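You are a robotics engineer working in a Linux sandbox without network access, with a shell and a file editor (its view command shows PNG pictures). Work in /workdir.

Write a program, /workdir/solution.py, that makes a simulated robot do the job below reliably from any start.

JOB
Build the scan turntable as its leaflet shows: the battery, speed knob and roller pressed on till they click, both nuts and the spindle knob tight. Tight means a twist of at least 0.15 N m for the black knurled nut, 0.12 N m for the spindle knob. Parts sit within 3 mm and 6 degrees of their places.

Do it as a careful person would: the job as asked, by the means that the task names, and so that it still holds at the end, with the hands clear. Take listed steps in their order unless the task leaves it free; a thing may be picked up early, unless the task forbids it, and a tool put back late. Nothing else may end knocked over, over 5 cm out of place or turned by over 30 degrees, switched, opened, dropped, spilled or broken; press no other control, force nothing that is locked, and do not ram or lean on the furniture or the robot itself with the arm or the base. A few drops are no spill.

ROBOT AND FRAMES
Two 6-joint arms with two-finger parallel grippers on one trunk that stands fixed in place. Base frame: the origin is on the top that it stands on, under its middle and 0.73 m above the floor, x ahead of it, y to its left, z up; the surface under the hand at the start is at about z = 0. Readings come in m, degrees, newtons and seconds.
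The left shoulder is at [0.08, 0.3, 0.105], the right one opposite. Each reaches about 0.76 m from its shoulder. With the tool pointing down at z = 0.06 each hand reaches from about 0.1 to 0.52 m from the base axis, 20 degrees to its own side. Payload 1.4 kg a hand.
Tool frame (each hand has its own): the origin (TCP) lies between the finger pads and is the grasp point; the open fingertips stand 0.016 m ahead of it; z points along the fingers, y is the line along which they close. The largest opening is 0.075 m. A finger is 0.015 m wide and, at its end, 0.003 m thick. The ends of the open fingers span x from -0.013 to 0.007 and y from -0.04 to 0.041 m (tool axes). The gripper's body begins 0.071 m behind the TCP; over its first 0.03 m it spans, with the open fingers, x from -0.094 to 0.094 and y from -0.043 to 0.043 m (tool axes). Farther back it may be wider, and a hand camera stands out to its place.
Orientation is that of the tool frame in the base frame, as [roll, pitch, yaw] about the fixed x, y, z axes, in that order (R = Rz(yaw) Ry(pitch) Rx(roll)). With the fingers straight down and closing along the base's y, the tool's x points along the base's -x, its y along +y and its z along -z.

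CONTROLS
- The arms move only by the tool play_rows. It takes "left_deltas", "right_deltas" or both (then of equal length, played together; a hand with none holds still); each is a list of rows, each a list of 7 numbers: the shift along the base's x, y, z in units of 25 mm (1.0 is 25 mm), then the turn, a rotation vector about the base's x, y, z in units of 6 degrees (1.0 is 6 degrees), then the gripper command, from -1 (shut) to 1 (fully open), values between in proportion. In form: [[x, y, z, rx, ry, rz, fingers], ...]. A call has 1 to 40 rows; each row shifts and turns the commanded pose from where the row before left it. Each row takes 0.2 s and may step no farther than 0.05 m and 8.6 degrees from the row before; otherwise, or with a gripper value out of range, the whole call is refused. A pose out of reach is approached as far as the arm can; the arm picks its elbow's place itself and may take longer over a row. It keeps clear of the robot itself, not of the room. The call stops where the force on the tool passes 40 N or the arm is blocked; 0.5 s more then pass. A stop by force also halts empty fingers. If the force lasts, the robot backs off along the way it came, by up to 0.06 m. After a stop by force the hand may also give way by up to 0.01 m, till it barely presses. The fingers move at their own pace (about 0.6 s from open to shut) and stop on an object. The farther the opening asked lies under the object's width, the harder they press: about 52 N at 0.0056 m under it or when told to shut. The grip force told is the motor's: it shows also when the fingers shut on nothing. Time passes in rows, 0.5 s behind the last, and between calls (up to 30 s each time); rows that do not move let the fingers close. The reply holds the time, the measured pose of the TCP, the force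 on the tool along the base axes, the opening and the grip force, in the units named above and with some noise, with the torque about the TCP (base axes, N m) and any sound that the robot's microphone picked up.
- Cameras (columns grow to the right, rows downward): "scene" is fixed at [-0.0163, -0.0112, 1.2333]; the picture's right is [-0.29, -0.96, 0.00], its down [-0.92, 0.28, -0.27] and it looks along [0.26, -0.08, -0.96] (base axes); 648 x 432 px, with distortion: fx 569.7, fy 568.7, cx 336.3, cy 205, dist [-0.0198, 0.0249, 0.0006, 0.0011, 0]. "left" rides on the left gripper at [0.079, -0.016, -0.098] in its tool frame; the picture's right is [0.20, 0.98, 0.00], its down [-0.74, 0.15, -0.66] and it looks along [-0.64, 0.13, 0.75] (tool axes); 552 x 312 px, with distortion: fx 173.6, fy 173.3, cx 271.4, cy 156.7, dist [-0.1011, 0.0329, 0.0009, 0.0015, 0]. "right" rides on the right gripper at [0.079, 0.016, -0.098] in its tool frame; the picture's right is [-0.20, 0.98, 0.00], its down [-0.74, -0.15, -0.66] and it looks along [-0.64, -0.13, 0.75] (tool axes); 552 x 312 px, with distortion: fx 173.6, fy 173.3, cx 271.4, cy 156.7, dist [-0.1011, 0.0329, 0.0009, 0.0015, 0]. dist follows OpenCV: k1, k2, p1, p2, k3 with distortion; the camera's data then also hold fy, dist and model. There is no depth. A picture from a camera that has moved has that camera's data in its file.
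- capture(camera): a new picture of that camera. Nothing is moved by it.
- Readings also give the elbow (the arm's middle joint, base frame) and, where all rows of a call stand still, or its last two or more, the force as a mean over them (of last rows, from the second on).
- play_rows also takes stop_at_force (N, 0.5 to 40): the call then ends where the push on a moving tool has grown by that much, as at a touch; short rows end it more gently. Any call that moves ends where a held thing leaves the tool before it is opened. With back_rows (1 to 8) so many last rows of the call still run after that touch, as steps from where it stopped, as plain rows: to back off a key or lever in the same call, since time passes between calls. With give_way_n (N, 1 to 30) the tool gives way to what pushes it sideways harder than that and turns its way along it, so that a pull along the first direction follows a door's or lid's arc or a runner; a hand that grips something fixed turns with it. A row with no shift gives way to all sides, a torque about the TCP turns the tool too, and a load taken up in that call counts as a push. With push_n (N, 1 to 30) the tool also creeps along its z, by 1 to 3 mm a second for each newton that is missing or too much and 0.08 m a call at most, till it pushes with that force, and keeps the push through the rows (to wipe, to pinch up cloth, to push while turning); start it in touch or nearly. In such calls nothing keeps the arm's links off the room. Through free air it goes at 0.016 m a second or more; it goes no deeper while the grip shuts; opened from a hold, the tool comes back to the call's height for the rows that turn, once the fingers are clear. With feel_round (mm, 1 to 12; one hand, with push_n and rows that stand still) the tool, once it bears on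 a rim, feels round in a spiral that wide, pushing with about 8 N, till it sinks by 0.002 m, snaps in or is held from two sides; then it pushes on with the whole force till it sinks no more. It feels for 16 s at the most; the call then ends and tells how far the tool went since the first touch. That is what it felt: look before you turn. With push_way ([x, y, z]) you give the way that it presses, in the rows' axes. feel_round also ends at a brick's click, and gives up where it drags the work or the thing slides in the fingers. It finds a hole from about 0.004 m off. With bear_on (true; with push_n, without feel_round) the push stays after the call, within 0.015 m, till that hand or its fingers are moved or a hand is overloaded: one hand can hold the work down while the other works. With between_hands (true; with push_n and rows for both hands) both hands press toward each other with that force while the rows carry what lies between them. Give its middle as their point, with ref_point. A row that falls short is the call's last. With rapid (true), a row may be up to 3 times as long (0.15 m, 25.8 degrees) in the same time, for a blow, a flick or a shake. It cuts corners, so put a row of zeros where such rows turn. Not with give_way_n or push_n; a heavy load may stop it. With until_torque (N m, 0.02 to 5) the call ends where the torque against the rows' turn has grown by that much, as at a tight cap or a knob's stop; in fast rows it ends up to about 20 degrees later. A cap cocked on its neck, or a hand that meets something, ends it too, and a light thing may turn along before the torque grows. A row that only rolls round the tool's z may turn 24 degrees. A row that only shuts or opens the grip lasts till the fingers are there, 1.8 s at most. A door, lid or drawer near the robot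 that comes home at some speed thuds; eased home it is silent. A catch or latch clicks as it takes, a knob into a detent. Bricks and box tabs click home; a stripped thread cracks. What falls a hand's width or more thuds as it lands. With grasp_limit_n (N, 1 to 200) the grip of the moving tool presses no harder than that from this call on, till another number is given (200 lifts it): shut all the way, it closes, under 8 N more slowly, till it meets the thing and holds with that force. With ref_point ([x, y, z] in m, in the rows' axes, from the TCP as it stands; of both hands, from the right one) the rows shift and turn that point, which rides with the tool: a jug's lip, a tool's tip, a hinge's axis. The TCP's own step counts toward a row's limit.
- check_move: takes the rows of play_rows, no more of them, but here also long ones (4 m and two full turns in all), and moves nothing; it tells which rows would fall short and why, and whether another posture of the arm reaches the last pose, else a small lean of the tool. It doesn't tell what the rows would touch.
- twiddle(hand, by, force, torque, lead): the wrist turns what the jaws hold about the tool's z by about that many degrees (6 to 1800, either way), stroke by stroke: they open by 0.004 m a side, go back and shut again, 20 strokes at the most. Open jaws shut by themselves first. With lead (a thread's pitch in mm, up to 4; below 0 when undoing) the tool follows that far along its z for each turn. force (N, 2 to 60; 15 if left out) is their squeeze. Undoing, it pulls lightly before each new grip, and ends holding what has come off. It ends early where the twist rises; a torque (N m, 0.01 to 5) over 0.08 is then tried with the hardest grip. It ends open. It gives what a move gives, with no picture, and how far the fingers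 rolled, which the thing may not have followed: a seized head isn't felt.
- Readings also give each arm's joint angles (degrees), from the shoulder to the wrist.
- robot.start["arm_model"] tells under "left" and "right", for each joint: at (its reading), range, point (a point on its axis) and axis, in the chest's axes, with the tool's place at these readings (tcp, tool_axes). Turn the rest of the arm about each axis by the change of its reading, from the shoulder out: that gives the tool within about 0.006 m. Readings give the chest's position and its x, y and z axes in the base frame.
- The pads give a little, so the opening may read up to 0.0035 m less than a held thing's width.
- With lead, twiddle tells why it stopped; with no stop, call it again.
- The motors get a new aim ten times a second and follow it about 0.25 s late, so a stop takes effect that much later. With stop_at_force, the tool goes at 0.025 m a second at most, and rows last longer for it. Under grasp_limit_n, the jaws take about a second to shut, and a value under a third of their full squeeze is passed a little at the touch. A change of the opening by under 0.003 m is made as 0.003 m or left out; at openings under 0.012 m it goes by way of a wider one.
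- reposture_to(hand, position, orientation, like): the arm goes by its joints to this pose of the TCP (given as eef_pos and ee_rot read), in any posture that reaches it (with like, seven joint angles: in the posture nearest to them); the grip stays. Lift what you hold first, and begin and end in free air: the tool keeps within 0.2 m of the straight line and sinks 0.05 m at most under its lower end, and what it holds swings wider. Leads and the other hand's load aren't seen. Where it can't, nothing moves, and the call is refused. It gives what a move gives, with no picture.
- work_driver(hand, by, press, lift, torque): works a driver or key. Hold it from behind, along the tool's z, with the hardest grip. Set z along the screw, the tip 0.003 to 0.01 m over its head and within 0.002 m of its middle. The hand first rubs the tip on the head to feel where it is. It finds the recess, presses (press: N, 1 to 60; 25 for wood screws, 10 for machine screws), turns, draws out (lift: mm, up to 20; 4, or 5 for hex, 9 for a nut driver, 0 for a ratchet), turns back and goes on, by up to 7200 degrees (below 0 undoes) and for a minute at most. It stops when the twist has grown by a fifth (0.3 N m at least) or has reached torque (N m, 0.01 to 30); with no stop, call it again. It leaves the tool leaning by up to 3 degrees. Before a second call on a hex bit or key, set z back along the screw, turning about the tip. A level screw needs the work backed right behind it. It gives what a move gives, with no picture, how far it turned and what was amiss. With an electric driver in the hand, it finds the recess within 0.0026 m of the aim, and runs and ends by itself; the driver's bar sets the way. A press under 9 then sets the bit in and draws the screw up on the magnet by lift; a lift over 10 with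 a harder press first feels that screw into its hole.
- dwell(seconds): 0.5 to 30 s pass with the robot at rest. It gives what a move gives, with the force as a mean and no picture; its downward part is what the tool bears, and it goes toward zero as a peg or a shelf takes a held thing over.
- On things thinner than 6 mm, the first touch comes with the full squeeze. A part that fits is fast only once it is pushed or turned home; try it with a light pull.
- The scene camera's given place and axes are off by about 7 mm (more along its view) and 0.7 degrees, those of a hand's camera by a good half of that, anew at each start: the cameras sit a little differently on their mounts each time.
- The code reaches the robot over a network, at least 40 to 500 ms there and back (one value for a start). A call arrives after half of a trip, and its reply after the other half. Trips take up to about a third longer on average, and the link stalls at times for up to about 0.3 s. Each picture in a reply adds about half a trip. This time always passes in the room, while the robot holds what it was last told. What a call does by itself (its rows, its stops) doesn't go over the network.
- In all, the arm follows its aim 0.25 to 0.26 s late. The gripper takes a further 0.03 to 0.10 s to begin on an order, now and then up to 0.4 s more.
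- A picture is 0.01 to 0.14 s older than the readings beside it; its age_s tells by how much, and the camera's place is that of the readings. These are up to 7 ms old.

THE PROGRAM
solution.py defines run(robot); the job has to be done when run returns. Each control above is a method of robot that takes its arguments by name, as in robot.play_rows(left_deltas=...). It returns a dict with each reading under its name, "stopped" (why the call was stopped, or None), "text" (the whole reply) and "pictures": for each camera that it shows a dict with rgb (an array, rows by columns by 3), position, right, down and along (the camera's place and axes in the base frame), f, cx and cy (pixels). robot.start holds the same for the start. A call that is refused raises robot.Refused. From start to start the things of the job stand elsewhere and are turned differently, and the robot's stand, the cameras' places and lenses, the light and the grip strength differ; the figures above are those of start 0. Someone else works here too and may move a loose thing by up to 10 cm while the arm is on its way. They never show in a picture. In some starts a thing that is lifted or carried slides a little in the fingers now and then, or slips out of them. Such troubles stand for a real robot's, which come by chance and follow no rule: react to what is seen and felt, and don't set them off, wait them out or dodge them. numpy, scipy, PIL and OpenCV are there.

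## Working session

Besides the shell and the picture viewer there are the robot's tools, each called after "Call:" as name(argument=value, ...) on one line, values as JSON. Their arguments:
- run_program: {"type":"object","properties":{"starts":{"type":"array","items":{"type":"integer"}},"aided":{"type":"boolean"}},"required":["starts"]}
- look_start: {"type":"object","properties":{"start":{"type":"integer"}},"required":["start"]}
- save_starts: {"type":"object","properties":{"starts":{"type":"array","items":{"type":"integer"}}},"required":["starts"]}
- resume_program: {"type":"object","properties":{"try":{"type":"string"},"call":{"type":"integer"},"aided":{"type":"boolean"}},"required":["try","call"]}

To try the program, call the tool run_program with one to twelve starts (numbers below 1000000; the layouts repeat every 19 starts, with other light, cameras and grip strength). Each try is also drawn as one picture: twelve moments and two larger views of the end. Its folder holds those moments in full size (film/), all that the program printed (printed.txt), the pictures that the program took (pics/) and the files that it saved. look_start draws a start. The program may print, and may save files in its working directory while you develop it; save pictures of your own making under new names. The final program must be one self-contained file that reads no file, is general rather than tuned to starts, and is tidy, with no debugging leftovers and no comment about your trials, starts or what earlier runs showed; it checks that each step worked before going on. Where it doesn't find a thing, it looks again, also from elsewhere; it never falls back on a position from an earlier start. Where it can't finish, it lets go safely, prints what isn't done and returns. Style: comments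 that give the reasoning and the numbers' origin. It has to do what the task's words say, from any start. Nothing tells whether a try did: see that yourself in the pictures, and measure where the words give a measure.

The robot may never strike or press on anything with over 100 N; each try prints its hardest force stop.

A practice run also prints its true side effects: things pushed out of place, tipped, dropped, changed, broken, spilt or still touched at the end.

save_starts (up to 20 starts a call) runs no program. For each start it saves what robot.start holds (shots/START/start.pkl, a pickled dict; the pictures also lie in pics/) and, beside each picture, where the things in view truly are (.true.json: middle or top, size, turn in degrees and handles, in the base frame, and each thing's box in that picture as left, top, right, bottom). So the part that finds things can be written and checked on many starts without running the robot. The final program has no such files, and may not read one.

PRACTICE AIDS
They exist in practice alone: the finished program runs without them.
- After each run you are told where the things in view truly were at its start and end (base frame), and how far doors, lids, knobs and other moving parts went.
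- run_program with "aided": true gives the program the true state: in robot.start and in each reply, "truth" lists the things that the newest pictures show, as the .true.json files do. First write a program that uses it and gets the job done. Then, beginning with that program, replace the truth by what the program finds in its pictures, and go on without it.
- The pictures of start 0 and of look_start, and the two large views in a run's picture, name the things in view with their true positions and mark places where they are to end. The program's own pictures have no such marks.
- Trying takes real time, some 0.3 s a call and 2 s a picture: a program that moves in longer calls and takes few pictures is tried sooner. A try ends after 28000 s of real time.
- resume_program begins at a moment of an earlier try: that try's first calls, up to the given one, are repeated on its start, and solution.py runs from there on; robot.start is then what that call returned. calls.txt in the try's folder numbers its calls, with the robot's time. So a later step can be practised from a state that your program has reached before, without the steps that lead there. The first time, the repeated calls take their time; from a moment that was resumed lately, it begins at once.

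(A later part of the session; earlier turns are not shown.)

Call:
run_program(starts=[20,23,30,32,36,37,29,21,24,26,27,31], aided=true)

```text
start 20: the program ran to its end; ended at 2030 s after 877 calls; force stops 0; side effects: none; picture: runs/032_start20/film.png
truly, at the start (base frame, m): turntable base middle [0.4, -0.063, 0.048], turned -93.0 degrees; speed controller middle [0.37, 0.174, 0.016], turned -123.0 degrees; can motor middle [0.271, 0.282, 0.02], turned -177.0 degrees; idler wheel middle [0.495, 0.321, 0.006], turned -9.0 degrees; drum wheel middle [0.152, -0.034, 0.011], turned 179.0 degrees; ball post middle [0.262, -0.161, 0.026], turned 161.0 degrees; ball post middle [0.17, -0.173, 0.026], turned 39.0 degrees; motor bridge middle [0.25, 0.059, 0.005], turned -99.0 degrees; scan platter middle [0.447, -0.305, 0.011], turned -89.0 degrees; marker peg middle [0.19, -0.113, 0.022], turned -154.0 degrees; marker peg middle [0.521, -0.105, 0.022], turned -133.0 degrees; marker peg middle [0.207, -0.217, 0.022], turned -118.0 degrees; battery pack middle [0.488, 0.148, 0.01], turned -135.0 degrees; speed knob middle [0.266, 0.172, 0.008], turned -125.0 degrees; drive roller middle [0.284, 0.123, 0.007], turned -73.0 degrees; black knurled nut middle [0.099, 0.175, 0.008], turned 135.0 degrees
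truly, at the end (base frame, m): turntable base middle [0.4, -0.063, 0.048], turned -92.0 degrees; speed controller middle [0.37, 0.026, 0.03], turned 87.0 degrees; can motor middle [0.402, -0.035, 0.034], turned -149.0 degrees; idler wheel middle [0.4, -0.065, 0.05], turned -41.0 degrees; drum wheel middle [0.398, -0.115, 0.055], turned 160.0 degrees; ball post middle [0.396, -0.163, 0.04], turned 113.0 degrees; ball post middle [0.358, -0.09, 0.04], turned 125.0 degrees; ball post middle [0.44, -0.093, 0.04], turned -126.0 degrees; motor bridge middle [0.401, -0.034, 0.063], turned -92.0 degrees; scan platter middle [0.398, -0.115, 0.077], turned -94.0 degrees; marker peg middle [0.441, -0.094, 0.094], turned 97.0 degrees; marker peg middle [0.395, -0.163, 0.094], turned -124.0 degrees; marker peg middle [0.359, -0.089, 0.094], turned -12.0 degrees; battery pack middle [0.442, 0.023, 0.024], turned 88.0 degrees; speed knob middle [0.37, 0.026, 0.043], turned 6.0 degrees; black knurled nut middle [0.445, -0.036, 0.076], turned 3.0 degrees
60 ller l p1 m92; 81 tery l p3; 108 otor l p1 m83; 131 knob l p1; 154 ller r p1; 182 dler l p1 m86; 204 drum r p1 m76; 229 post r p1 m72; 251 post r p1 m78; 275 post r p1 m79; 300 idge r p1 m87; 322 nut l p3 s20 T0.30; 460 nut r p3 s22 T0.35; 631 tter r p1 m77; 657 knob r p5 s18 T0.45; 788  peg r p2 m86; 812  peg r p2 m32,55,85; 846  peg r p1 m77; wall 1745 calls 877 sim 2029

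start 23: the program ran to its end; ended at 2353 s after 1035 calls; force stops 0; side effects: none; picture: runs/032_start23/film.png
truly, at the start (base frame, m): turntable base middle [0.407, -0.045, 0.048], turned -90.0 degrees; speed controller middle [0.297, 0.291, 0.016], turned 103.0 degrees; can motor middle [0.305, -0.152, 0.02], turned -147.0 degrees; idler wheel middle [0.535, 0.243, 0.006], turned -38.0 degrees; drum wheel middle [0.377, 0.129, 0.011], turned 12.0 degrees; ball post middle [0.472, -0.354, 0.026], turned 89.0 degrees; ball post middle [0.13, -0.345, 0.026], turned 121.0 degrees; ball post middle [0.139, -0.302, 0.026], turned 163.0 degrees; motor bridge middle [0.15, 0.05, 0.005], turned -70.0 degrees; scan platter middle [0.586, -0.337, 0.011], turned 91.0 degrees; marker peg middle [0.265, -0.075, 0.022], turned -26.0 degrees; marker peg middle [0.466, -0.394, 0.022], turned 132.0 degrees; marker peg middle [0.252, 0.057, 0.022], turned 55.0 degrees; battery pack middle [0.438, 0.292, 0.01], turned -19.0 degrees; speed knob middle [0.463, 0.136, 0.008], turned 121.0 degrees; drive roller middle [0.227, 0.197, 0.007], turned 142.0 degrees
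truly, at the end (base frame, m): turntable base middle [0.408, -0.045, 0.048], turned -90.0 degrees; speed controller middle [0.374, 0.042, 0.03], turned 90.0 degrees; can motor middle [0.408, -0.016, 0.034], turned -43.0 degrees; idler wheel middle [0.408, -0.047, 0.05], turned -52.0 degrees; drum wheel middle [0.408, -0.097, 0.055], turned 13.0 degrees; ball post middle [0.408, -0.145, 0.04], turned 137.0 degrees; ball post middle [0.367, -0.073, 0.04], turned -42.0 degrees; ball post middle [0.449, -0.073, 0.04], turned 73.0 degrees; motor bridge middle [0.407, -0.017, 0.063], turned 90.0 degrees; scan platter middle [0.408, -0.097, 0.077], turned 155.0 degrees; marker peg middle [0.365, -0.077, 0.094], turned -7.0 degrees; marker peg middle [0.447, -0.07, 0.094], turned -150.0 degrees; marker peg middle [0.412, -0.145, 0.094], turned 32.0 degrees; battery pack middle [0.446, 0.043, 0.024], turned -90.0 degrees; speed knob middle [0.374, 0.042, 0.043], turned 91.0 degrees; black knurled nut middle [0.451, -0.016, 0.076], turned 112.0 degrees
56 ller l p3 m91; 80 tery l p3; 145 otor r p1 r3 m71; 170 knob l p2; 196 ller l p1; 220 dler l p1 m73; 243 drum r p1 m84; 270 post r p1 m68; Trying anew: the ball post is not where it was seen.
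[336 651] route lacks 6
296 post rrr p1 m91; [383 719] route lacks 9
368 post r p1 m65,81; 398 idge l p1 m90; 425 nut r p3 s28 T0.47; Trying anew: the nut is not where it was seen.
582 nut rr p3 s35 T0.43; [810 1821] route lacks 4
792 tter r p1 m83; 822 knob r p3 s19 T0.64; 950  peg r p1 m83; 972  peg r p9 m90; 1011  peg r p1 m85; wall 1976 calls 1035 sim 2353

start 30: the program ran to its end; ended at 2235 s after 913 calls; force stops 0; side effects: none; picture: runs/032_start30/film.png
truly, at the start (base frame, m): turntable base middle [0.407, -0.045, 0.048], turned -90.0 degrees; speed controller middle [0.426, 0.158, 0.016], turned -93.0 degrees; can motor middle [0.358, 0.196, 0.02], turned 146.0 degrees; idler wheel middle [0.522, 0.318, 0.006], turned 29.0 degrees; drum wheel middle [0.391, 0.326, 0.011], turned -58.0 degrees; ball post middle [0.314, -0.409, 0.026], turned 8.0 degrees; ball post middle [0.211, -0.34, 0.026], turned 118.0 degrees; ball post middle [0.193, -0.289, 0.026], turned 11.0 degrees; motor bridge middle [0.103, 0.084, 0.005], turned 176.0 degrees; scan platter middle [0.478, -0.349, 0.011], turned -69.0 degrees; marker peg middle [0.502, -0.15, 0.022], turned -179.0 degrees; marker peg middle [0.137, -0.219, 0.022], turned 45.0 degrees; marker peg middle [0.51, -0.202, 0.022], turned -42.0 degrees; battery pack middle [0.269, 0.283, 0.01], turned -86.0 degrees; speed knob middle [0.117, -0.042, 0.008], turned -55.0 degrees; drive roller middle [0.225, 0.05, 0.007], turned -14.0 degrees
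truly, at the end (base frame, m): turntable base middle [0.406, -0.045, 0.048], turned -90.0 degrees; speed controller middle [0.372, 0.043, 0.03], turned -91.0 degrees; can motor middle [0.406, -0.016, 0.034], turned 101.0 degrees; idler wheel middle [0.406, -0.047, 0.05], turned 14.0 degrees; drum wheel middle [0.406, -0.097, 0.055], turned -42.0 degrees; ball post middle [0.447, -0.073, 0.04], turned -165.0 degrees; motor bridge middle [0.405, -0.016, 0.063], turned 90.0 degrees; scan platter middle [0.406, -0.097, 0.077], turned 33.0 degrees; marker peg middle [0.408, -0.144, 0.094], turned -175.0 degrees; marker peg middle [0.446, -0.071, 0.094], turned -60.0 degrees; marker peg middle [0.363, -0.075, 0.094], turned -27.0 degrees; battery pack middle [0.444, 0.043, 0.024], turned -90.0 degrees; speed knob middle [0.372, 0.043, 0.043], turned -41.0 degrees; black knurled nut middle [0.449, -0.016, 0.076], turned -157.0 degrees; black knurled nut middle [0.363, -0.016, 0.076], turned -29.0 degrees; spindle knob middle [0.406, -0.097, 0.097], turned 21.0 degrees
63 ller l p1 r1 m90; 85 tery l p3; 113 otor l p2 m83; [148 297] route lacks 3
136 knob l p1; 160 ller r p3; 188 dler l p1 m80; 214 drum l p1 m88; 237 post r p2 m70; 261 post r p10 m83; 302 post r p1 m85; 326 idge r p1 m90; 349 nut r p4 s18 T0.34; 497 nut l p3 s25 T0.35; 673 tter r p1 m81; 699 knob r p3 s17 T0.51; 832  peg r p1 m81; 861  peg r p1 m80; 888  peg r p1 m83; wall 1842 calls 913 sim 2234

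start 32: the program ran to its end; ended at 2284 s after 890 calls; force stops 0; side effects: none; picture: runs/032_start32/film.png
truly, at the start (base frame, m): turntable base middle [0.375, -0.063, 0.048], turned -98.0 degrees; speed controller middle [0.159, 0.001, 0.016], turned -24.0 degrees; can motor middle [0.443, 0.144, 0.02], turned 108.0 degrees; idler wheel middle [0.347, 0.21, 0.006], turned -22.0 degrees; drum wheel middle [0.2, 0.234, 0.011], turned 107.0 degrees; ball post middle [0.141, -0.37, 0.026], turned 157.0 degrees; ball post middle [0.262, -0.451, 0.026], turned 153.0 degrees; ball post middle [0.204, -0.091, 0.026], turned -101.0 degrees; motor bridge middle [0.511, 0.222, 0.005], turned -94.0 degrees; scan platter middle [0.4, -0.336, 0.011], turned -5.0 degrees; marker peg middle [0.478, -0.452, 0.022], turned -2.0 degrees; marker peg middle [0.089, -0.033, 0.022], turned -102.0 degrees; marker peg middle [0.256, -0.077, 0.022], turned -63.0 degrees; battery pack middle [0.201, 0.105, 0.01], turned 81.0 degrees; speed knob middle [0.238, 0.04, 0.008], turned 139.0 degrees; drive roller middle [0.23, -0.215, 0.007], turned -8.0 degrees
truly, at the end (base frame, m): turntable base middle [0.375, -0.063, 0.048], turned -98.0 degrees; speed controller middle [0.353, 0.028, 0.03], turned -98.0 degrees; can motor middle [0.379, -0.034, 0.034], turned 55.0 degrees; ball post middle [0.331, -0.085, 0.04], turned 14.0 degrees; ball post middle [0.361, -0.162, 0.04], turned 42.0 degrees; motor bridge middle [0.379, -0.035, 0.063], turned -97.0 degrees; scan platter middle [0.368, -0.115, 0.077], turned 23.0 degrees; marker peg middle [0.363, -0.162, 0.094], turned 111.0 degrees; marker peg middle [0.33, -0.086, 0.094], turned -109.0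 degrees; marker peg middle [0.412, -0.096, 0.094], turned -84.0 degrees; battery pack middle [0.425, 0.019, 0.024], turned 82.0 degrees; speed knob middle [0.353, 0.028, 0.043], turned -124.0 degrees; black knurled nut middle [0.336, -0.029, 0.076], turned -124.0 degrees; black knurled nut middle [0.422, -0.04, 0.076], turned 0.0 degrees; spindle knob middle [0.368, -0.115, 0.097], turned -104.0 degrees; brass thumb nut middle [0.212, 0.535, 0.008], turned -90.0 degrees
57 ller l p2 m91; 80 tery l p3; 107 otor l p1 m71,71; 140 knob l p1; 172 ller r p1; 195 dler l p1 m74; 219 drum r p1 m85; 250 post r p1 m79; 272 post r p1 m86; [311 645] route lacks 3
294 post r p1 m83; 323 idge l p1 m91; 348 nut r p4 s22 T0.35; 485 nut r p3 s20 T0.29; 636 tter r p1 m78; [673 1673] route lacks 5
659 knob l p3 s22 T0.77; 822  peg r p1 m94; 844  peg r p1 m89; 866  peg r p1 m92; wall 1825 calls 890 sim 2283

start 36: the program ran to its end; ended at 2353 s after 921 calls; force stops 0; side effects: none; picture: runs/032_start36/film.png
truly, at the start (base frame, m): turntable base middle [0.411, -0.149, 0.048], turned -90.0 degrees; speed controller middle [0.308, 0.113, 0.016], turned 73.0 degrees; can motor middle [0.489, 0.072, 0.02], turned 13.0 degrees; idler wheel middle [0.239, 0.048, 0.006], turned 179.0 degrees; drum wheel middle [0.284, -0.14, 0.011], turned -24.0 degrees; ball post middle [0.514, -0.06, 0.026], turned 32.0 degrees; ball post middle [0.228, -0.448, 0.026], turned -156.0 degrees; ball post middle [0.254, -0.265, 0.026], turned -17.0 degrees; motor bridge middle [0.404, 0.17, 0.005], turned -50.0 degrees; scan platter middle [0.445, -0.401, 0.011], turned -93.0 degrees; marker peg middle [0.256, -0.21, 0.022], turned 82.0 degrees; marker peg middle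 [0.178, -0.167, 0.022], turned -138.0 degrees; battery pack middle [0.537, 0.204, 0.01], turned -38.0 degrees; speed knob middle [0.139, -0.24, 0.008], turned -20.0 degrees; drive roller middle [0.196, -0.265, 0.007], turned -54.0 degrees; black knurled nut middle [0.368, 0.015, 0.008], turned -48.0 degrees
truly, at the end (base frame, m): turntable base middle [0.41, -0.149, 0.048], turned -90.0 degrees; speed controller middle [0.378, -0.061, 0.03], turned 89.0 degrees; idler wheel middle [0.411, -0.151, 0.05], turned -151.0 degrees; ball post middle [0.369, -0.177, 0.04], turned 99.0 degrees; ball post middle [0.41, -0.249, 0.04], turned -149.0 degrees; motor bridge middle [0.411, -0.12, 0.063], turned -90.0 degrees; scan platter middle [0.41, -0.201, 0.077], turned -88.0 degrees; marker peg middle [0.451, -0.176, 0.094], turned 145.0 degrees; marker peg middle [0.412, -0.249, 0.094], turned 37.0 degrees; marker peg middle [0.368, -0.179, 0.094], turned -60.0 degrees; battery pack middle [0.449, -0.062, 0.024], turned -90.0 degrees; speed knob middle [0.378, -0.061, 0.043], turned 172.0 degrees; drive roller middle [0.411, -0.121, 0.05], turned 6.0 degrees; black knurled nut middle [0.368, -0.12, 0.076], turned -79.0 degrees; black knurled nut middle [0.454, -0.121, 0.076], turned -80.0 degrees; spindle knob middle [0.41, -0.201, 0.097], turned 123.0 degrees
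57 ller r p1 m93; 80 tery l p3; 107 otor r p1 m78; Trying anew: stopped in row 7 (left hand): the arm was blocked; the commanded pose is now the measured one.
[175 394] route lacks 12
[186 410] route lacks 5
[203 446] route lacks 7
[220 492] route lacks 7
[222 500] route lacks 7
134 knob lr p11; 238 ller r p1; 263 dler r p1 m90; 288 drum r p1 m89; 313 post r p1 m81; 335 post r p1 m91; 361 post r p1 m81; 397 idge r p4 m83; 425 nut r p3 s20 T0.34; 556 nut r p3 s20 T0.37; 695 tter r p1 m82; 721 knob r p3 s17 T0.34; 845  peg r p1 m80; 867  peg r p1 m75; 892  peg r p1 m57,77; wall 1889 calls 921 sim 2352

start 37: the program ran to its end; ended at 3535 s after 1198 calls; force stops 0; side effects: none; picture: runs/032_start37/film.png
truly, at the start (base frame, m): turntable base middle [0.401, -0.058, 0.048], turned -94.0 degrees; speed controller middle [0.197, 0.16, 0.016], turned -113.0 degrees; can motor middle [0.456, 0.203, 0.02], turned 64.0 degrees; idler wheel middle [0.316, 0.297, 0.006], turned 33.0 degrees; drum wheel middle [0.343, 0.136, 0.011], turned -115.0 degrees; ball post middle [0.23, -0.145, 0.026], turned 109.0 degrees; ball post middle [0.254, -0.299, 0.026], turned -124.0 degrees; ball post middle [0.139, -0.267, 0.026], turned 54.0 degrees; motor bridge middle [0.516, 0.309, 0.005], turned -166.0 degrees; scan platter middle [0.494, -0.357, 0.011], turned 88.0 degrees; marker peg middle [0.168, 0.04, 0.022], turned 30.0 degrees; marker peg middle [0.272, 0.011, 0.022], turned 74.0 degrees; marker peg middle [0.319, -0.396, 0.022], turned 79.0 degrees; battery pack middle [0.124, 0.121, 0.01], turned 169.0 degrees; speed knob middle [0.425, 0.114, 0.008], turned 175.0 degrees; drive roller middle [0.206, 0.03, 0.007], turned -103.0 degrees
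truly, at the end (base frame, m): turntable base middle [0.401, -0.058, 0.048], turned -94.0 degrees; speed controller middle [0.374, 0.031, 0.03], turned -94.0 degrees; can motor middle [0.404, -0.029, 0.034], turned 29.0 degrees; idler wheel middle [0.401, -0.06, 0.05], turned -91.0 degrees; ball post middle [0.358, -0.083, 0.04], turned -61.0 degrees; motor bridge middle [0.403, -0.03, 0.063], turned -94.0 degrees; scan platter middle [0.398, -0.11, 0.077], turned 149.0 degrees; marker peg middle [0.357, -0.085, 0.094], turned 44.0 degrees; marker peg middle [0.397, -0.158, 0.094], turned 44.0 degrees; marker peg middle [0.44, -0.087, 0.094], turned 151.0 degrees; battery pack middle [0.445, 0.027, 0.024], turned 86.0 degrees; speed knob middle [0.374, 0.031, 0.043], turned -175.0 degrees; black knurled nut middle [0.446, -0.032, 0.076], turned 144.0 degrees; black knurled nut middle [0.36, -0.026, 0.076], turned -99.0 degrees; spindle knob middle [0.398, -0.11, 0.097], turned 23.0 degrees; rubber fingertip middle [0.242, 0.51, 0.011], turned -90.0 degrees
92 ller r p1 m94; Trying anew: the battery does not go into its place.
Trying anew: the battery is not between the fingers.
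117 tery lrl p24; 235 otor l p1 m62,86; 265 knob l p1; 291 ller r p2; 315 dler l p1 m73; 337 drum r p1 m88; [375 843] route lacks 4
362 post r p1 m81; [397 885] route lacks 5
384 post rr p1 m92; 431 post r p1 m81; 456 idge l p1 m88; 478 nut r p3 s22 T0.35; 617 nut l p4 s25 T0.32; Trying anew: stopped in row 4 (right hand): the held thing left the tool; the commanded pose is now the measured one.
794 tter rr p1 m86; 834 knob l p10 s31 T0.43; 1113  peg r p1 m87; 1136  peg r p9 m92; 1174  peg r p1 m93; wall 2486 calls 1198 sim 3534

start 29: the program ran to its end; ended at 3390 s after 1602 calls; force stops 0; side effects: none; picture: runs/032_start29/film.png
truly, at the start (base frame, m): turntable base middle [0.407, -0.095, 0.048], turned -90.0 degrees; speed controller middle [0.613, 0.206, 0.016], turned 68.0 degrees; can motor middle [0.45, 0.082, 0.02], turned 118.0 degrees; idler wheel middle [0.382, 0.165, 0.006], turned 105.0 degrees; drum wheel middle [0.09, 0.109, 0.011], turned -166.0 degrees; ball post middle [0.285, -0.124, 0.026], turned -21.0 degrees; ball post middle [0.144, -0.293, 0.026], turned -128.0 degrees; ball post middle [0.449, -0.255, 0.026], turned 160.0 degrees; motor bridge middle [0.507, 0.303, 0.005], turned 99.0 degrees; scan platter middle [0.521, -0.399, 0.011], turned 11.0 degrees; marker peg middle [0.276, -0.165, 0.022], turned -60.0 degrees; marker peg middle [0.248, -0.037, 0.022], turned -36.0 degrees; marker peg middle [0.195, -0.346, 0.022], turned 170.0 degrees; battery pack middle [0.322, 0.081, 0.01], turned 55.0 degrees; speed knob middle [0.142, -0.196, 0.008], turned 11.0 degrees; drive roller middle [0.258, -0.211, 0.007], turned 113.0 degrees
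truly, at the end (base frame, m): turntable base middle [0.406, -0.096, 0.048], turned -90.0 degrees; speed controller middle [0.372, -0.008, 0.03], turned 90.0 degrees; can motor middle [0.406, -0.067, 0.034], turned 104.0 degrees; idler wheel middle [0.406, -0.097, 0.05], turned 106.0 degrees; ball post middle [0.365, -0.124, 0.04], turned 37.0 degrees; ball post middle [0.447, -0.124, 0.04], turned -124.0 degrees; motor bridge middle [0.406, -0.067, 0.063], turned -90.0 degrees; scan platter middle [0.406, -0.148, 0.077], turned 32.0 degrees; marker peg middle [0.447, -0.122, 0.094], turned -73.0 degrees; marker peg middle [0.252, -0.033, 0.007], turned -39.0 degrees; marker peg middle [0.364, -0.126, 0.094], turned -9.0 degrees; battery pack middle [0.444, -0.008, 0.024], turned -90.0 degrees; speed knob middle [0.372, -0.008, 0.043], turned -17.0 degrees; drive roller middle [0.406, -0.067, 0.05], turned 126.0 degrees; black knurled nut middle [0.449, -0.067, 0.076], turned -156.0 degrees; black knurled nut middle [0.363, -0.067, 0.076], turned 58.0 degrees
63 ller l p2 m90; Trying anew: the battery does not go into its place.
86 tery rl p29; Trying anew: the motor does not go into its place.
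Trying anew: the motor is not where it was seen.
186 otor lll p31 m63; [305 660] route lacks 5
294 knob l p1; 319 ller r p3; 345 dler l p1 m78; 367 drum r p1 m77; 395 post r p2 m73; 422 post r p1 m77; [458 930] route lacks 3
447 post r p1 m68; 469 idge lr p1 m91; 561 nut r p3 s22 T0.37; 703 nut r p3 s22 T0.35; 857 tter r p1 m84; 882 knob r p6 s18 T0.39; Trying anew: stopped in row 6 (right hand): the held thing left the tool; the commanded pose is now the measured one.
1018  peg rr p1 m89; 1058  peg r p4 m91; Trying anew: no loose marker peg is to be seen.
Trying anew: the marker peg is not where it was seen.
Trying anew: no loose marker peg is to be seen.
Trying anew: no loose marker peg is to be seen.
Trying anew: no loose marker peg is to be seen.
Trying anew: no loose marker peg is to be seen.
1084  peg r p0; GAVE UP
wall 2391 calls 1602 sim 3390

start 21: the program ran to its end; ended at 2352 s after 964 calls; force stops 0; side effects: none; picture: runs/032_start21/film.png
truly, at the start (base frame, m): turntable base middle [0.407, -0.095, 0.048], turned -90.0 degrees; speed controller middle [0.336, 0.227, 0.016], turned 17.0 degrees; can motor middle [0.51, -0.185, 0.02], turned -131.0 degrees; idler wheel middle [0.564, 0.163, 0.006], turned -167.0 degrees; drum wheel middle [0.421, 0.149, 0.011], turned -90.0 degrees; ball post middle [0.32, 0.079, 0.026], turned -107.0 degrees; ball post middle [0.191, -0.306, 0.026], turned 132.0 degrees; motor bridge middle [0.142, 0.015, 0.005], turned -13.0 degrees; scan platter middle [0.446, -0.308, 0.011], turned -85.0 degrees; marker peg middle [0.293, -0.233, 0.022], turned -22.0 degrees; marker peg middle [0.37, 0.067, 0.022], turned 81.0 degrees; marker peg middle [0.294, -0.174, 0.022], turned 53.0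 degrees; battery pack middle [0.636, 0.218, 0.01], turned 94.0 degrees; speed knob middle [0.199, 0.002, 0.008], turned -26.0 degrees; drive roller middle [0.202, -0.068, 0.007], turned -123.0 degrees; black knurled nut middle [0.317, 0.137, 0.008], turned 177.0 degrees
truly, at the end (base frame, m): turntable base middle [0.406, -0.096, 0.048], turned -90.0 degrees; speed controller middle [0.372, -0.007, 0.03], turned -90.0 degrees; can motor middle [0.406, -0.067, 0.034], turned -86.0 degrees; idler wheel middle [0.406, -0.097, 0.05], turned 179.0 degrees; ball post middle [0.406, -0.195, 0.04], turned -21.0 degrees; ball post middle [0.365, -0.124, 0.04], turned -138.0 degrees; motor bridge middle [0.406, -0.066, 0.063], turned -90.0 degrees; scan platter middle [0.406, -0.148, 0.077], turned -92.0 degrees; marker peg middle [0.365, -0.122, 0.094], turned 84.0 degrees; marker peg middle [0.404, -0.195, 0.094], turned 49.0 degrees; marker peg middle [0.449, -0.125, 0.094], turned 125.0 degrees; battery pack middle [0.444, -0.008, 0.024], turned 90.0 degrees; speed knob middle [0.372, -0.007, 0.043], turned -27.0 degrees; drive roller middle [0.406, -0.067, 0.05], turned 177.0 degrees; black knurled nut middle [0.449, -0.067, 0.076], turned 115.0 degrees; black knurled nut middle [0.363, -0.067, 0.076], turned 161.0 degrees
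63 ller l p1 m95; Trying anew: the battery does not go into its place.
86 tery ll p30; 212 otor r p1 m68; 237 knob r p1; 260 ller r p3; 288 dler l p1 m79; 311 drum r p1 m86; 340 post r p1 m83; 365 post r p2 m79; 391 post r p1 m86; 413 idge r p1 m88; 436 nut r p3 s20 T0.30; 574 nut r p22 s18 T0.33; 738 tter r p1 m79; 762 knob r p3 s17 T0.63; 888  peg r p6 m91; 916  peg r p1 m77; 938  peg r p1 m92; wall 1932 calls 964 sim 2351

start 24: the program ran to its end; ended at 2642 s after 1132 calls; force stops 0; side effects: none; picture: runs/032_start24/film.png
truly, at the start (base frame, m): turntable base middle [0.407, -0.045, 0.048], turned -90.0 degrees; speed controller middle [0.135, 0.088, 0.016], turned -122.0 degrees; can motor middle [0.562, 0.263, 0.02], turned 62.0 degrees; idler wheel middle [0.111, 0.176, 0.006], turned 120.0 degrees; drum wheel middle [0.47, 0.299, 0.011], turned 84.0 degrees; ball post middle [0.503, -0.354, 0.026], turned 107.0 degrees; ball post middle [0.131, -0.163, 0.026], turned 23.0 degrees; ball post middle [0.287, -0.409, 0.026], turned -159.0 degrees; motor bridge middle [0.426, 0.144, 0.005], turned 104.0 degrees; scan platter middle [0.453, -0.258, 0.011], turned 0.0 degrees; marker peg middle [0.192, -0.109, 0.022], turned 37.0 degrees; marker peg middle [0.221, -0.361, 0.022], turned 28.0 degrees; marker peg middle [0.381, -0.414, 0.022], turned -42.0 degrees; battery pack middle [0.324, 0.326, 0.01], turned 18.0 degrees; speed knob middle [0.134, -0.014, 0.008], turned 86.0 degrees; drive roller middle [0.24, -0.113, 0.007], turned 139.0 degrees
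truly, at the end (base frame, m): turntable base middle [0.407, -0.046, 0.048], turned -90.0 degrees; speed controller middle [0.372, 0.042, 0.03], turned -90.0 degrees; idler wheel middle [0.406, -0.047, 0.05], turned -123.0 degrees; drum wheel middle [0.407, -0.098, 0.055], turned -6.0 degrees; ball post middle [0.448, -0.073, 0.04], turned -180.0 degrees; ball post middle [0.366, -0.074, 0.04], turned 127.0 degrees; ball post middle [0.407, -0.145, 0.04], turned 81.0 degrees; motor bridge middle [0.406, -0.017, 0.063], turned 91.0 degrees; scan platter middle [0.407, -0.097, 0.077], turned 29.0 degrees; marker peg middle [0.366, -0.073, 0.094], turned 67.0 degrees; marker peg middle [0.406, -0.145, 0.094], turned -4.0 degrees; marker peg middle [0.449, -0.074, 0.094], turned 31.0 degrees; battery pack middle [0.444, 0.042, 0.024], turned -90.0 degrees; speed knob middle [0.372, 0.042, 0.043], turned 174.0 degrees; black knurled nut middle [0.363, -0.017, 0.076], turned 174.0 degrees; black knurled nut middle [0.449, -0.017, 0.076], turned -83.0 degrees
54 ller r p1 m96; Trying anew: no loose battery is to be seen.
Trying anew: no loose battery is to be seen.
79 tery l p3; 313 otor l p1 m65; 336 knob l p1; 360 ller r p1; [435 869] route lacks 3
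386 dler l p1 r3 m75; 449 drum l p1 m73; 473 post r p6 m68; 502 post r p6 m80; 531 post r p5 m78; 559 idge l p4 m86; 584 nut r p3 s18 T0.30; 720 nut r p6 s21 T0.43; 864 tter r p1 m85; 889 knob r p4 s17 T0.59; 1023  peg r p18 m90; 1071  peg r p6 r1 m86; 1099  peg r p4 m84; wall 2069 calls 1132 sim 2641

start 26: the program ran to its end; ended at 2213 s after 921 calls; force stops 0; side effects: none; picture: runs/032_start26/film.png
truly, at the start (base frame, m): turntable base middle [0.407, -0.059, 0.048], turned -74.0 degrees; speed controller middle [0.235, 0.144, 0.016], turned -118.0 degrees; can motor middle [0.148, 0.178, 0.02], turned -154.0 degrees; idler wheel middle [0.563, 0.253, 0.006], turned 146.0 degrees; drum wheel middle [0.467, 0.168, 0.011], turned -75.0 degrees; ball post middle [0.219, -0.101, 0.026], turned 97.0 degrees; ball post middle [0.402, -0.418, 0.026], turned 155.0 degrees; ball post middle [0.377, -0.255, 0.026], turned 178.0 degrees; motor bridge middle [0.299, 0.304, 0.005], turned 149.0 degrees; scan platter middle [0.467, -0.275, 0.011], turned -90.0 degrees; marker peg middle [0.468, -0.371, 0.022], turned -177.0 degrees; marker peg middle [0.183, -0.35, 0.022], turned -140.0 degrees; marker peg middle [0.255, -0.239, 0.022], turned -49.0 degrees; battery pack middle [0.313, 0.211, 0.01], turned 3.0 degrees; speed knob middle [0.193, -0.038, 0.008], turned -47.0 degrees; drive roller middle [0.197, 0.209, 0.007], turned 137.0 degrees
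truly, at the end (base frame, m): turntable base middle [0.407, -0.059, 0.048], turned -74.0 degrees; speed controller middle [0.351, 0.016, 0.03], turned -74.0 degrees; can motor middle [0.399, -0.031, 0.034], turned -108.0 degrees; idler wheel middle [0.407, -0.061, 0.05], turned 147.0 degrees; drum wheel middle [0.421, -0.11, 0.055], turned -61.0 degrees; ball post middle [0.455, -0.075, 0.04], turned 80.0 degrees; ball post middle [0.434, -0.155, 0.04], turned 163.0 degrees; motor bridge middle [0.399, -0.032, 0.063], turned -74.0 degrees; scan platter middle [0.421, -0.109, 0.077], turned -85.0 degrees; marker peg middle [0.449, -0.077, 0.094], turned -180.0 degrees; marker peg middle [0.183, -0.35, 0.022], turned -140.0 degrees; marker peg middle [0.255, -0.239, 0.022], turned -49.0 degrees; battery pack middle [0.42, 0.036, 0.024], turned -74.0 degrees; speed knob middle [0.351, 0.016, 0.043], turned -46.0 degrees; black knurled nut middle [0.358, -0.043, 0.076], turned -63.0 degrees; black knurled nut middle [0.441, -0.02, 0.076], turned -129.0 degrees
59 ller l p1 r3 m97; 84 tery l p3; 108 otor r p8 m63; 137 knob l p1; 162 ller l p1; 187 dler l p1 m87; 211 drum l p1 m83; 235 post r p6 m84; 262 post r p2 m88; [306 590] route lacks 4
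288 post r p6 m60; 320 idge l p1 m92; 342 nut r p3 s18 T0.42; 477 nut l p3 s24 T0.33; 642 tter r p1 m81; 666 knob r p3 s17 T0.71; Trying anew: the marker peg does not go into its place.
Trying anew: the marker peg does not sit in its place.
Trying anew: no grip takes the marker peg to its place.
Trying anew: no grip takes the marker peg to its place.
Trying anew: no grip takes the marker peg to its place.
Trying anew: no grip takes the marker peg to its place.
796  peg rr p41 m32,33,51; GAVE UP
wall 1782 calls 921 sim 2209

start 27: the program ran to its end; ended at 2146 s after 879 calls; force stops 0; side effects: none; picture: runs/032_start27/film.png
truly, at the start (base frame, m): turntable base middle [0.44, -0.065, 0.048], turned -90.0 degrees; speed controller middle [0.329, 0.174, 0.016], turned 8.0 degrees; can motor middle [0.303, 0.304, 0.02], turned 13.0 degrees; idler wheel middle [0.481, 0.264, 0.006], turned -87.0 degrees; drum wheel middle [0.415, 0.116, 0.011], turned 40.0 degrees; ball post middle [0.269, -0.454, 0.026], turned -42.0 degrees; ball post middle [0.147, -0.25, 0.026], turned -76.0 degrees; ball post middle [0.308, -0.042, 0.026], turned -175.0 degrees; motor bridge middle [0.128, -0.11, 0.005], turned -177.0 degrees; scan platter middle [0.443, -0.274, 0.011], turned -88.0 degrees; marker peg middle [0.256, -0.056, 0.022], turned -170.0 degrees; marker peg middle [0.231, -0.206, 0.022], turned -110.0 degrees; marker peg middle [0.308, -0.191, 0.022], turned 95.0 degrees; battery pack middle [0.296, 0.238, 0.01], turned 3.0 degrees; speed knob middle [0.251, 0.117, 0.008], turned 179.0 degrees; drive roller middle [0.245, -0.016, 0.007], turned -75.0 degrees
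truly, at the end (base frame, m): turntable base middle [0.439, -0.065, 0.048], turned -90.0 degrees; speed controller middle [0.404, 0.023, 0.03], turned -90.0 degrees; can motor middle [0.438, -0.037, 0.034], turned -1.0 degrees; idler wheel middle [0.439, -0.067, 0.05], turned -177.0 degrees; ball post middle [0.48, -0.093, 0.04], turned -42.0 degrees; ball post middle [0.398, -0.093, 0.04], turned 59.0 degrees; motor bridge middle [0.439, -0.037, 0.063], turned 90.0 degrees; scan platter middle [0.439, -0.117, 0.077], turned -90.0 degrees; marker peg middle [0.48, -0.093, 0.094], turned 173.0 degrees; marker peg middle [0.439, -0.164, 0.094], turned 114.0 degrees; marker peg middle [0.397, -0.092, 0.094], turned 95.0 degrees; battery pack middle [0.476, 0.023, 0.024], turned 90.0 degrees; speed knob middle [0.404, 0.023, 0.043], turned -179.0 degrees; drive roller middle [0.438, -0.037, 0.05], turned -120.0 degrees; black knurled nut middle [0.481, -0.036, 0.076], turned 24.0 degrees; black knurled nut middle [0.395, -0.036, 0.076], turned -151.0 degrees
56 ller l p1 m92; 78 tery l p3; 104 otor l p15 m68; 148 knob r p1; 172 ller r p1; 196 dler l p2 m88; 220 drum r p1 m91; 247 post r p2 m82; 270 post r p1 m75; [309 646] route lacks 4
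295 post r p1 m66,82; 323 idge r p1 m92; 347 nut r p3 s20 T0.34; 492 nut r p4 s21 T0.30; 647 tter r p1 m86; 671 knob r p3 s18 T0.87; 811  peg r p1 m88; 833  peg r p1 m88; 855  peg r p1 m93; wall 1822 calls 879 sim 2146

start 31: the program ran to its end; ended at 2252 s after 997 calls; force stops 0; side effects: none; picture: runs/032_start31/film.png
truly, at the start (base frame, m): turntable base middle [0.396, -0.008, 0.048], turned -88.0 degrees; speed controller middle [0.488, 0.322, 0.016], turned 72.0 degrees; can motor middle [0.274, -0.019, 0.02], turned 1.0 degrees; idler wheel middle [0.398, 0.408, 0.006], turned 79.0 degrees; drum wheel middle [0.17, 0.075, 0.011], turned -25.0 degrees; ball post middle [0.199, -0.256, 0.026], turned 163.0 degrees; ball post middle [0.22, -0.088, 0.026], turned -120.0 degrees; ball post middle [0.157, -0.205, 0.026], turned -11.0 degrees; motor bridge middle [0.271, 0.342, 0.005], turned 155.0 degrees; scan platter middle [0.467, -0.225, 0.011], turned -90.0 degrees; marker peg middle [0.18, -0.164, 0.022], turned 115.0 degrees; marker peg middle [0.226, -0.011, 0.022], turned -87.0 degrees; marker peg middle [0.331, -0.355, 0.022], turned 169.0 degrees; battery pack middle [0.409, 0.274, 0.01], turned 82.0 degrees; speed knob middle [0.26, 0.219, 0.008], turned -170.0 degrees; drive roller middle [0.295, -0.09, 0.007], turned 44.0 degrees
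truly, at the end (base frame, m): turntable base middle [0.396, -0.008, 0.048], turned -88.0 degrees; speed controller middle [0.359, 0.078, 0.03], turned 93.0 degrees; can motor middle [0.395, 0.021, 0.034], turned 60.0 degrees; idler wheel middle [0.396, -0.01, 0.05], turned 81.0 degrees; drum wheel middle [0.398, -0.06, 0.055], turned -22.0 degrees; ball post middle [0.399, -0.108, 0.04], turned 31.0 degrees; ball post middle [0.439, -0.035, 0.04], turned -53.0 degrees; motor bridge middle [0.394, 0.02, 0.063], turned 92.0 degrees; scan platter middle [0.398, -0.06, 0.077], turned -88.0 degrees; marker peg middle [0.4, -0.108, 0.094], turned -18.0 degrees; marker peg middle [0.439, -0.034, 0.094], turned -100.0 degrees; marker peg middle [0.355, -0.037, 0.094], turned 171.0 degrees; battery pack middle [0.431, 0.081, 0.024], turned -89.0 degrees; speed knob middle [0.359, 0.078, 0.043], turned -31.0 degrees; black knurled nut middle [0.352, 0.019, 0.076], turned 7.0 degrees; black knurled nut middle [0.438, 0.022, 0.076], turned -8.0 degrees
Trying anew: the speed controller is not where it was seen.
74 ller ll p1 m87; 104 tery l p3; Trying anew: the motor does not go into its place.
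131 otor ll p26 m66; 220 knob l p1; 243 ller l p1; 266 dler l p1 m82; 336 drum r p1 m85; 360 post r p1 m67; [395 792] route lacks 5
382 post l p1 m87; 407 post r p1 m77; 431 idge l p4 m87; 457 nut l p4 s22 T0.31; 598 nut l p5 s23 T0.30; 765 tter r p1 m84; 792 knob r p3 s19 T0.44; 929  peg r p1 m85; 951  peg r p1 m93; 973  peg r p1 m84; wall 1871 calls 997 sim 2252
```

View /workdir/runs/032_start26/film.png

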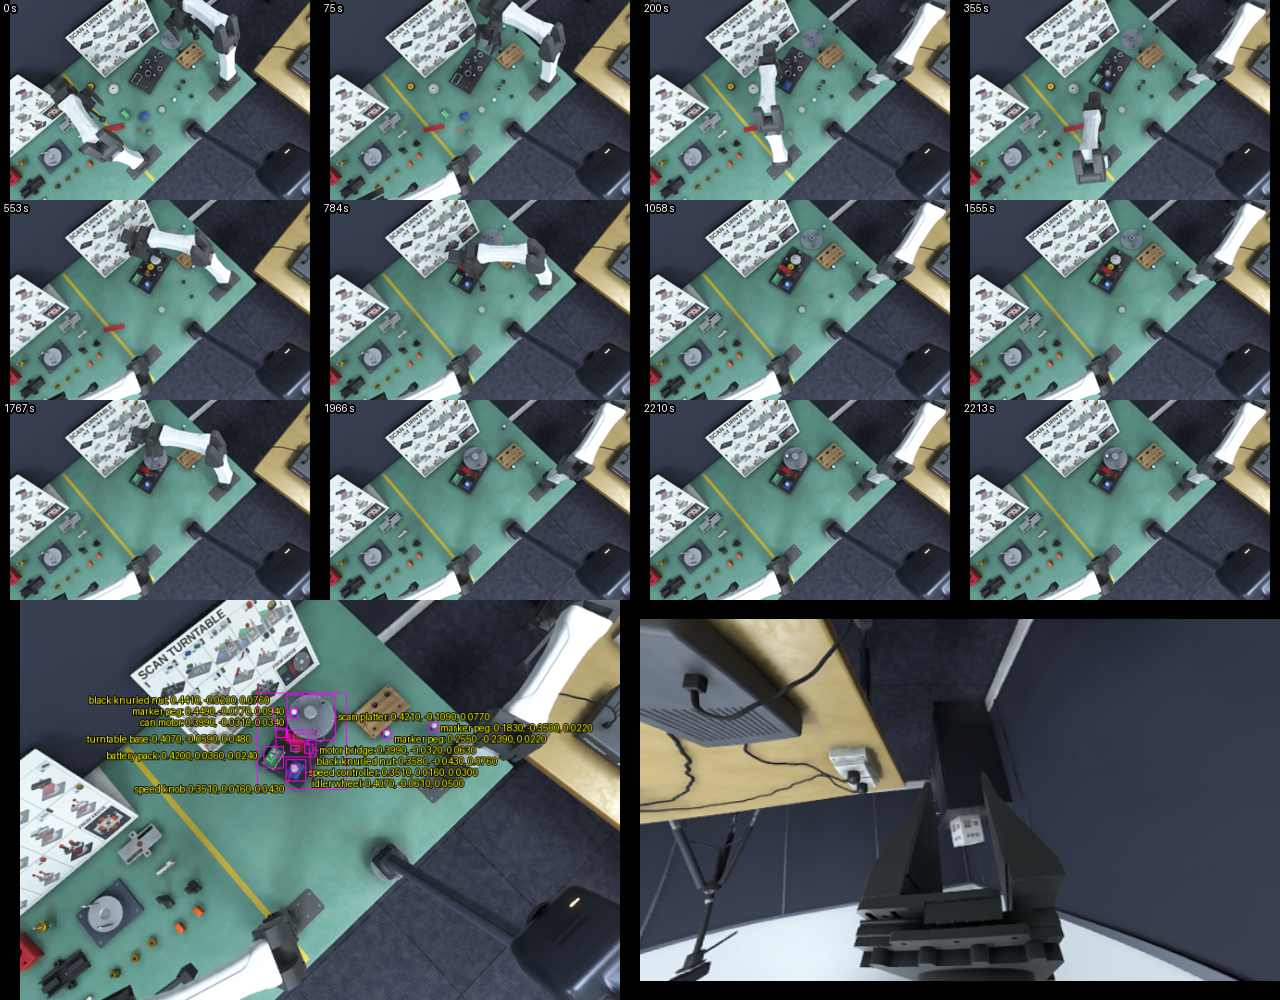

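```bash
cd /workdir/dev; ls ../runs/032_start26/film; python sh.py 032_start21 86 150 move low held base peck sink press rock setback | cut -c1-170
```

```text
00_0s.png
01_75s.png
02_200s.png
03_355s.png
04_553s.png
05_784s.png
06_1058s.png
07_1555s.png
08_1767s.png
09_1966s.png
10_2210s.png
11_2213s.png
86 base 0.90 618 [406.6 -94.3   0.9] [ -0.3   0.1 -90. ]
89 move battery left 3.6 None tilt 30 [635.9 218.7  -0. ]
95 low 0.94 [638.4 218.2   2.2] lean 0.7 d [0.5 0.7 1.1] [ 0.2 -0.   0.3]
98 held 0.89/0.89 [638.5 217.7  12. ] lean 0.7 d [ 1.4  0.5 -0.8] [ 0.1 -0.3 -0.1] w 51.1
100 base 0.87 405 [406.3 -95.5   1.2] [ -0.2   0.  -90. ]
102 held 0.94/0.77 [444.7  -7.2  28.2] lean 0.3 d [0.1 0.2 0.1] [ 0.  -0.3  0.2] w 51.1
102 base 0.81 609 [405.7 -95.7   0.9] [ -0.2   0.1 -90.1]
103 peck [0. 0.] [-0.2  0.6 21.3] h 21.3 [ 2.3 -2.2  0.5]
104 peck [5.5 0. ] [ 3.9 -1.4 16.8] h 16.8 [-1.1 -0.9  7.8]
105 peck [-5.5 -0. ] [-6.1 -2.9 16.8] h 16.8 [ 1.3 -0.5  8.9]
106 peck [ 0.1 -0.1] [-0.7  0.8 16.9] h 17.2 [ 0.1 -1.6  9. ]
107 peck [ 0.4 -0.7] [ 0.5  0.5 16.7] h 17.0 [ 0.5 -1.8  9.3]
108 peck [ 0.1 -1.4] [ 0.9 -1.5 16.9] h 17.2 [-0.5 -1.3  8.7]
109 peck [-0.2 -1. ] [ 1.  -0.5 16.7] h 17.0 [ 0.7 -2.6  9.9]
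110 peck [-0.9 -1.4] [-0.8 -1.3 16.4] h 16.8 [-0.4 -1.2 10.5]
111 peck [-0.   2.9] [-0.2  1.6 16.4] h 16.9 [-1.   1.3  7.1]
112 peck [ 0.2 -3.5] [ 0.6 -4.1 13.4] h 13.9 [-1.1 -0.5  6.9]
113 press [ 0.8 -0.5  9.7] h 10.2 up 56.6 [ 0.3 -1.5 16.4] False
114 press [2.1 2.  6.6] h 7.1 up 72.4 [ 1.8 -2.3 22.7] False
115 press [2.  2.9 5.4] h 5.9 up 85.0 [ 1.5 -1.6 26. ] False
116 press [2.6 4.1 0.3] h 0.8 up 91.3 [ 1.8 -1.9 28.8] False
118 peck [-0.1 -3.5] [ 0.1 -2.  16.7] h 17.3 [ 0.4 -2.3  8.3]
121 held 0.89/0.89 [638.4 219.5  21.5] lean 0.8 d [ 1.2 -0.  -0.4] [-0.1 -0.4  0.2] w 51.1
123 base 0.88 437 [406.5 -95.2   1.3] [ -0.1   0.  -89.9]
125 held 0.93/0.93 [441.3  -6.7  25.6] lean 0.9 d [-1.7 -0.   1.5] [ 0.  -1.2  0.1] w 51.1
125 base 0.80 618 [406.3 -95.1   0.9] [ -0.1   0.  -90.1]
126 peck [0. 0.] [ 0.5  1.7 22.6] h 22.7 [-1.3  1.  -0.9]
127 peck [ 5.5 -0. ] [ 0.5 -5.  13.5] h 13.5 [-0.5 -1.1  5.5]
128 peck [-5.5  0. ] [-3.  -1.5 16.4] h 16.4 [0.1 0.1 7.8]
129 peck [ 0.  -0.4] [-1.8 -0.9 16.2] h 16.7 [ 1.3 -0.7  8.2]
130 peck [ 0.1 -0.3] [-0.7 -1.4 16.6] h 17.4 [ 1.1 -2.7  7.6]
131 peck [0.3 0.2] [-0.4  0.6 16.2] h 17.0 [ 0.9 -1.4  9. ]
132 peck [ 0.8 -0.8] [ 1.2 -0.4 16.1] h 16.9 [-0.2 -0.5  7.4]
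133 peck [ 0.6 -2.1] [ 1.  -1.8 16. ] h 16.8 [-0.5 -1.5  7.8]
134 peck [0.2 1.9] [ 0.5  0.1 16.4] h 17.3 [ 1.4 -2.4  8.3]
135 peck [-0.9  2.3] [-0.4  0.3 16.1] h 17.0 [ 1.3 -0.6  7.6]
136 peck [ 2.3 -4. ] [ 1.6 -0.9 16.1] h 17.0 [-2.4 -0.3  8.6]
137 peck [ 2.3 -4. ] [ 1.7 -2.5 15.9] h 16.8 [-0.1 -0.4  8.5]
138 peck [ 2.3 -4. ] [ 0.3 -4.9 13.3] h 14.3 [ 0.5 -1.6  5.5]
139 press [ 0.4 -0.8  9.3] h 10.3 up 56.5 [ 2.2 -1.9 15.1] False
140 press [1.3 1.8 6.4] h 7.4 up 72.4 [ 1.7 -1.5 20. ] False
141 press [1.7 2.1 5.1] h 6.1 up 84.4 [ 0.9 -1.7 24.5] False
142 press [ 2.   3.5 -0.2] h 0.8 up 90.8 [ 1.6 -2.7 28.1] False
144 peck [ 2.3 -4. ] [ 0.4 -4.9 12.6] h 13.6 [-1.5  0.3  5.9]
145 press [ 0.5 -0.8  9.5] h 10.5 up 57.3 [ 1.5 -1.3 14.5] False
146 press [1.4 1.5 6.6] h 7.6 up 72.4 [ 1.3 -1.2 20.6] False
147 press [1.4 2.5 4.9] h 5.9 up 84.1 [ 0.2 -1.4 23.4] False
148 press [ 1.7  3.7 -0.3] h 0.7 up 90.9 [ 2.7 -2.5 26.9] False
150 setback the battery does not go into its place
```

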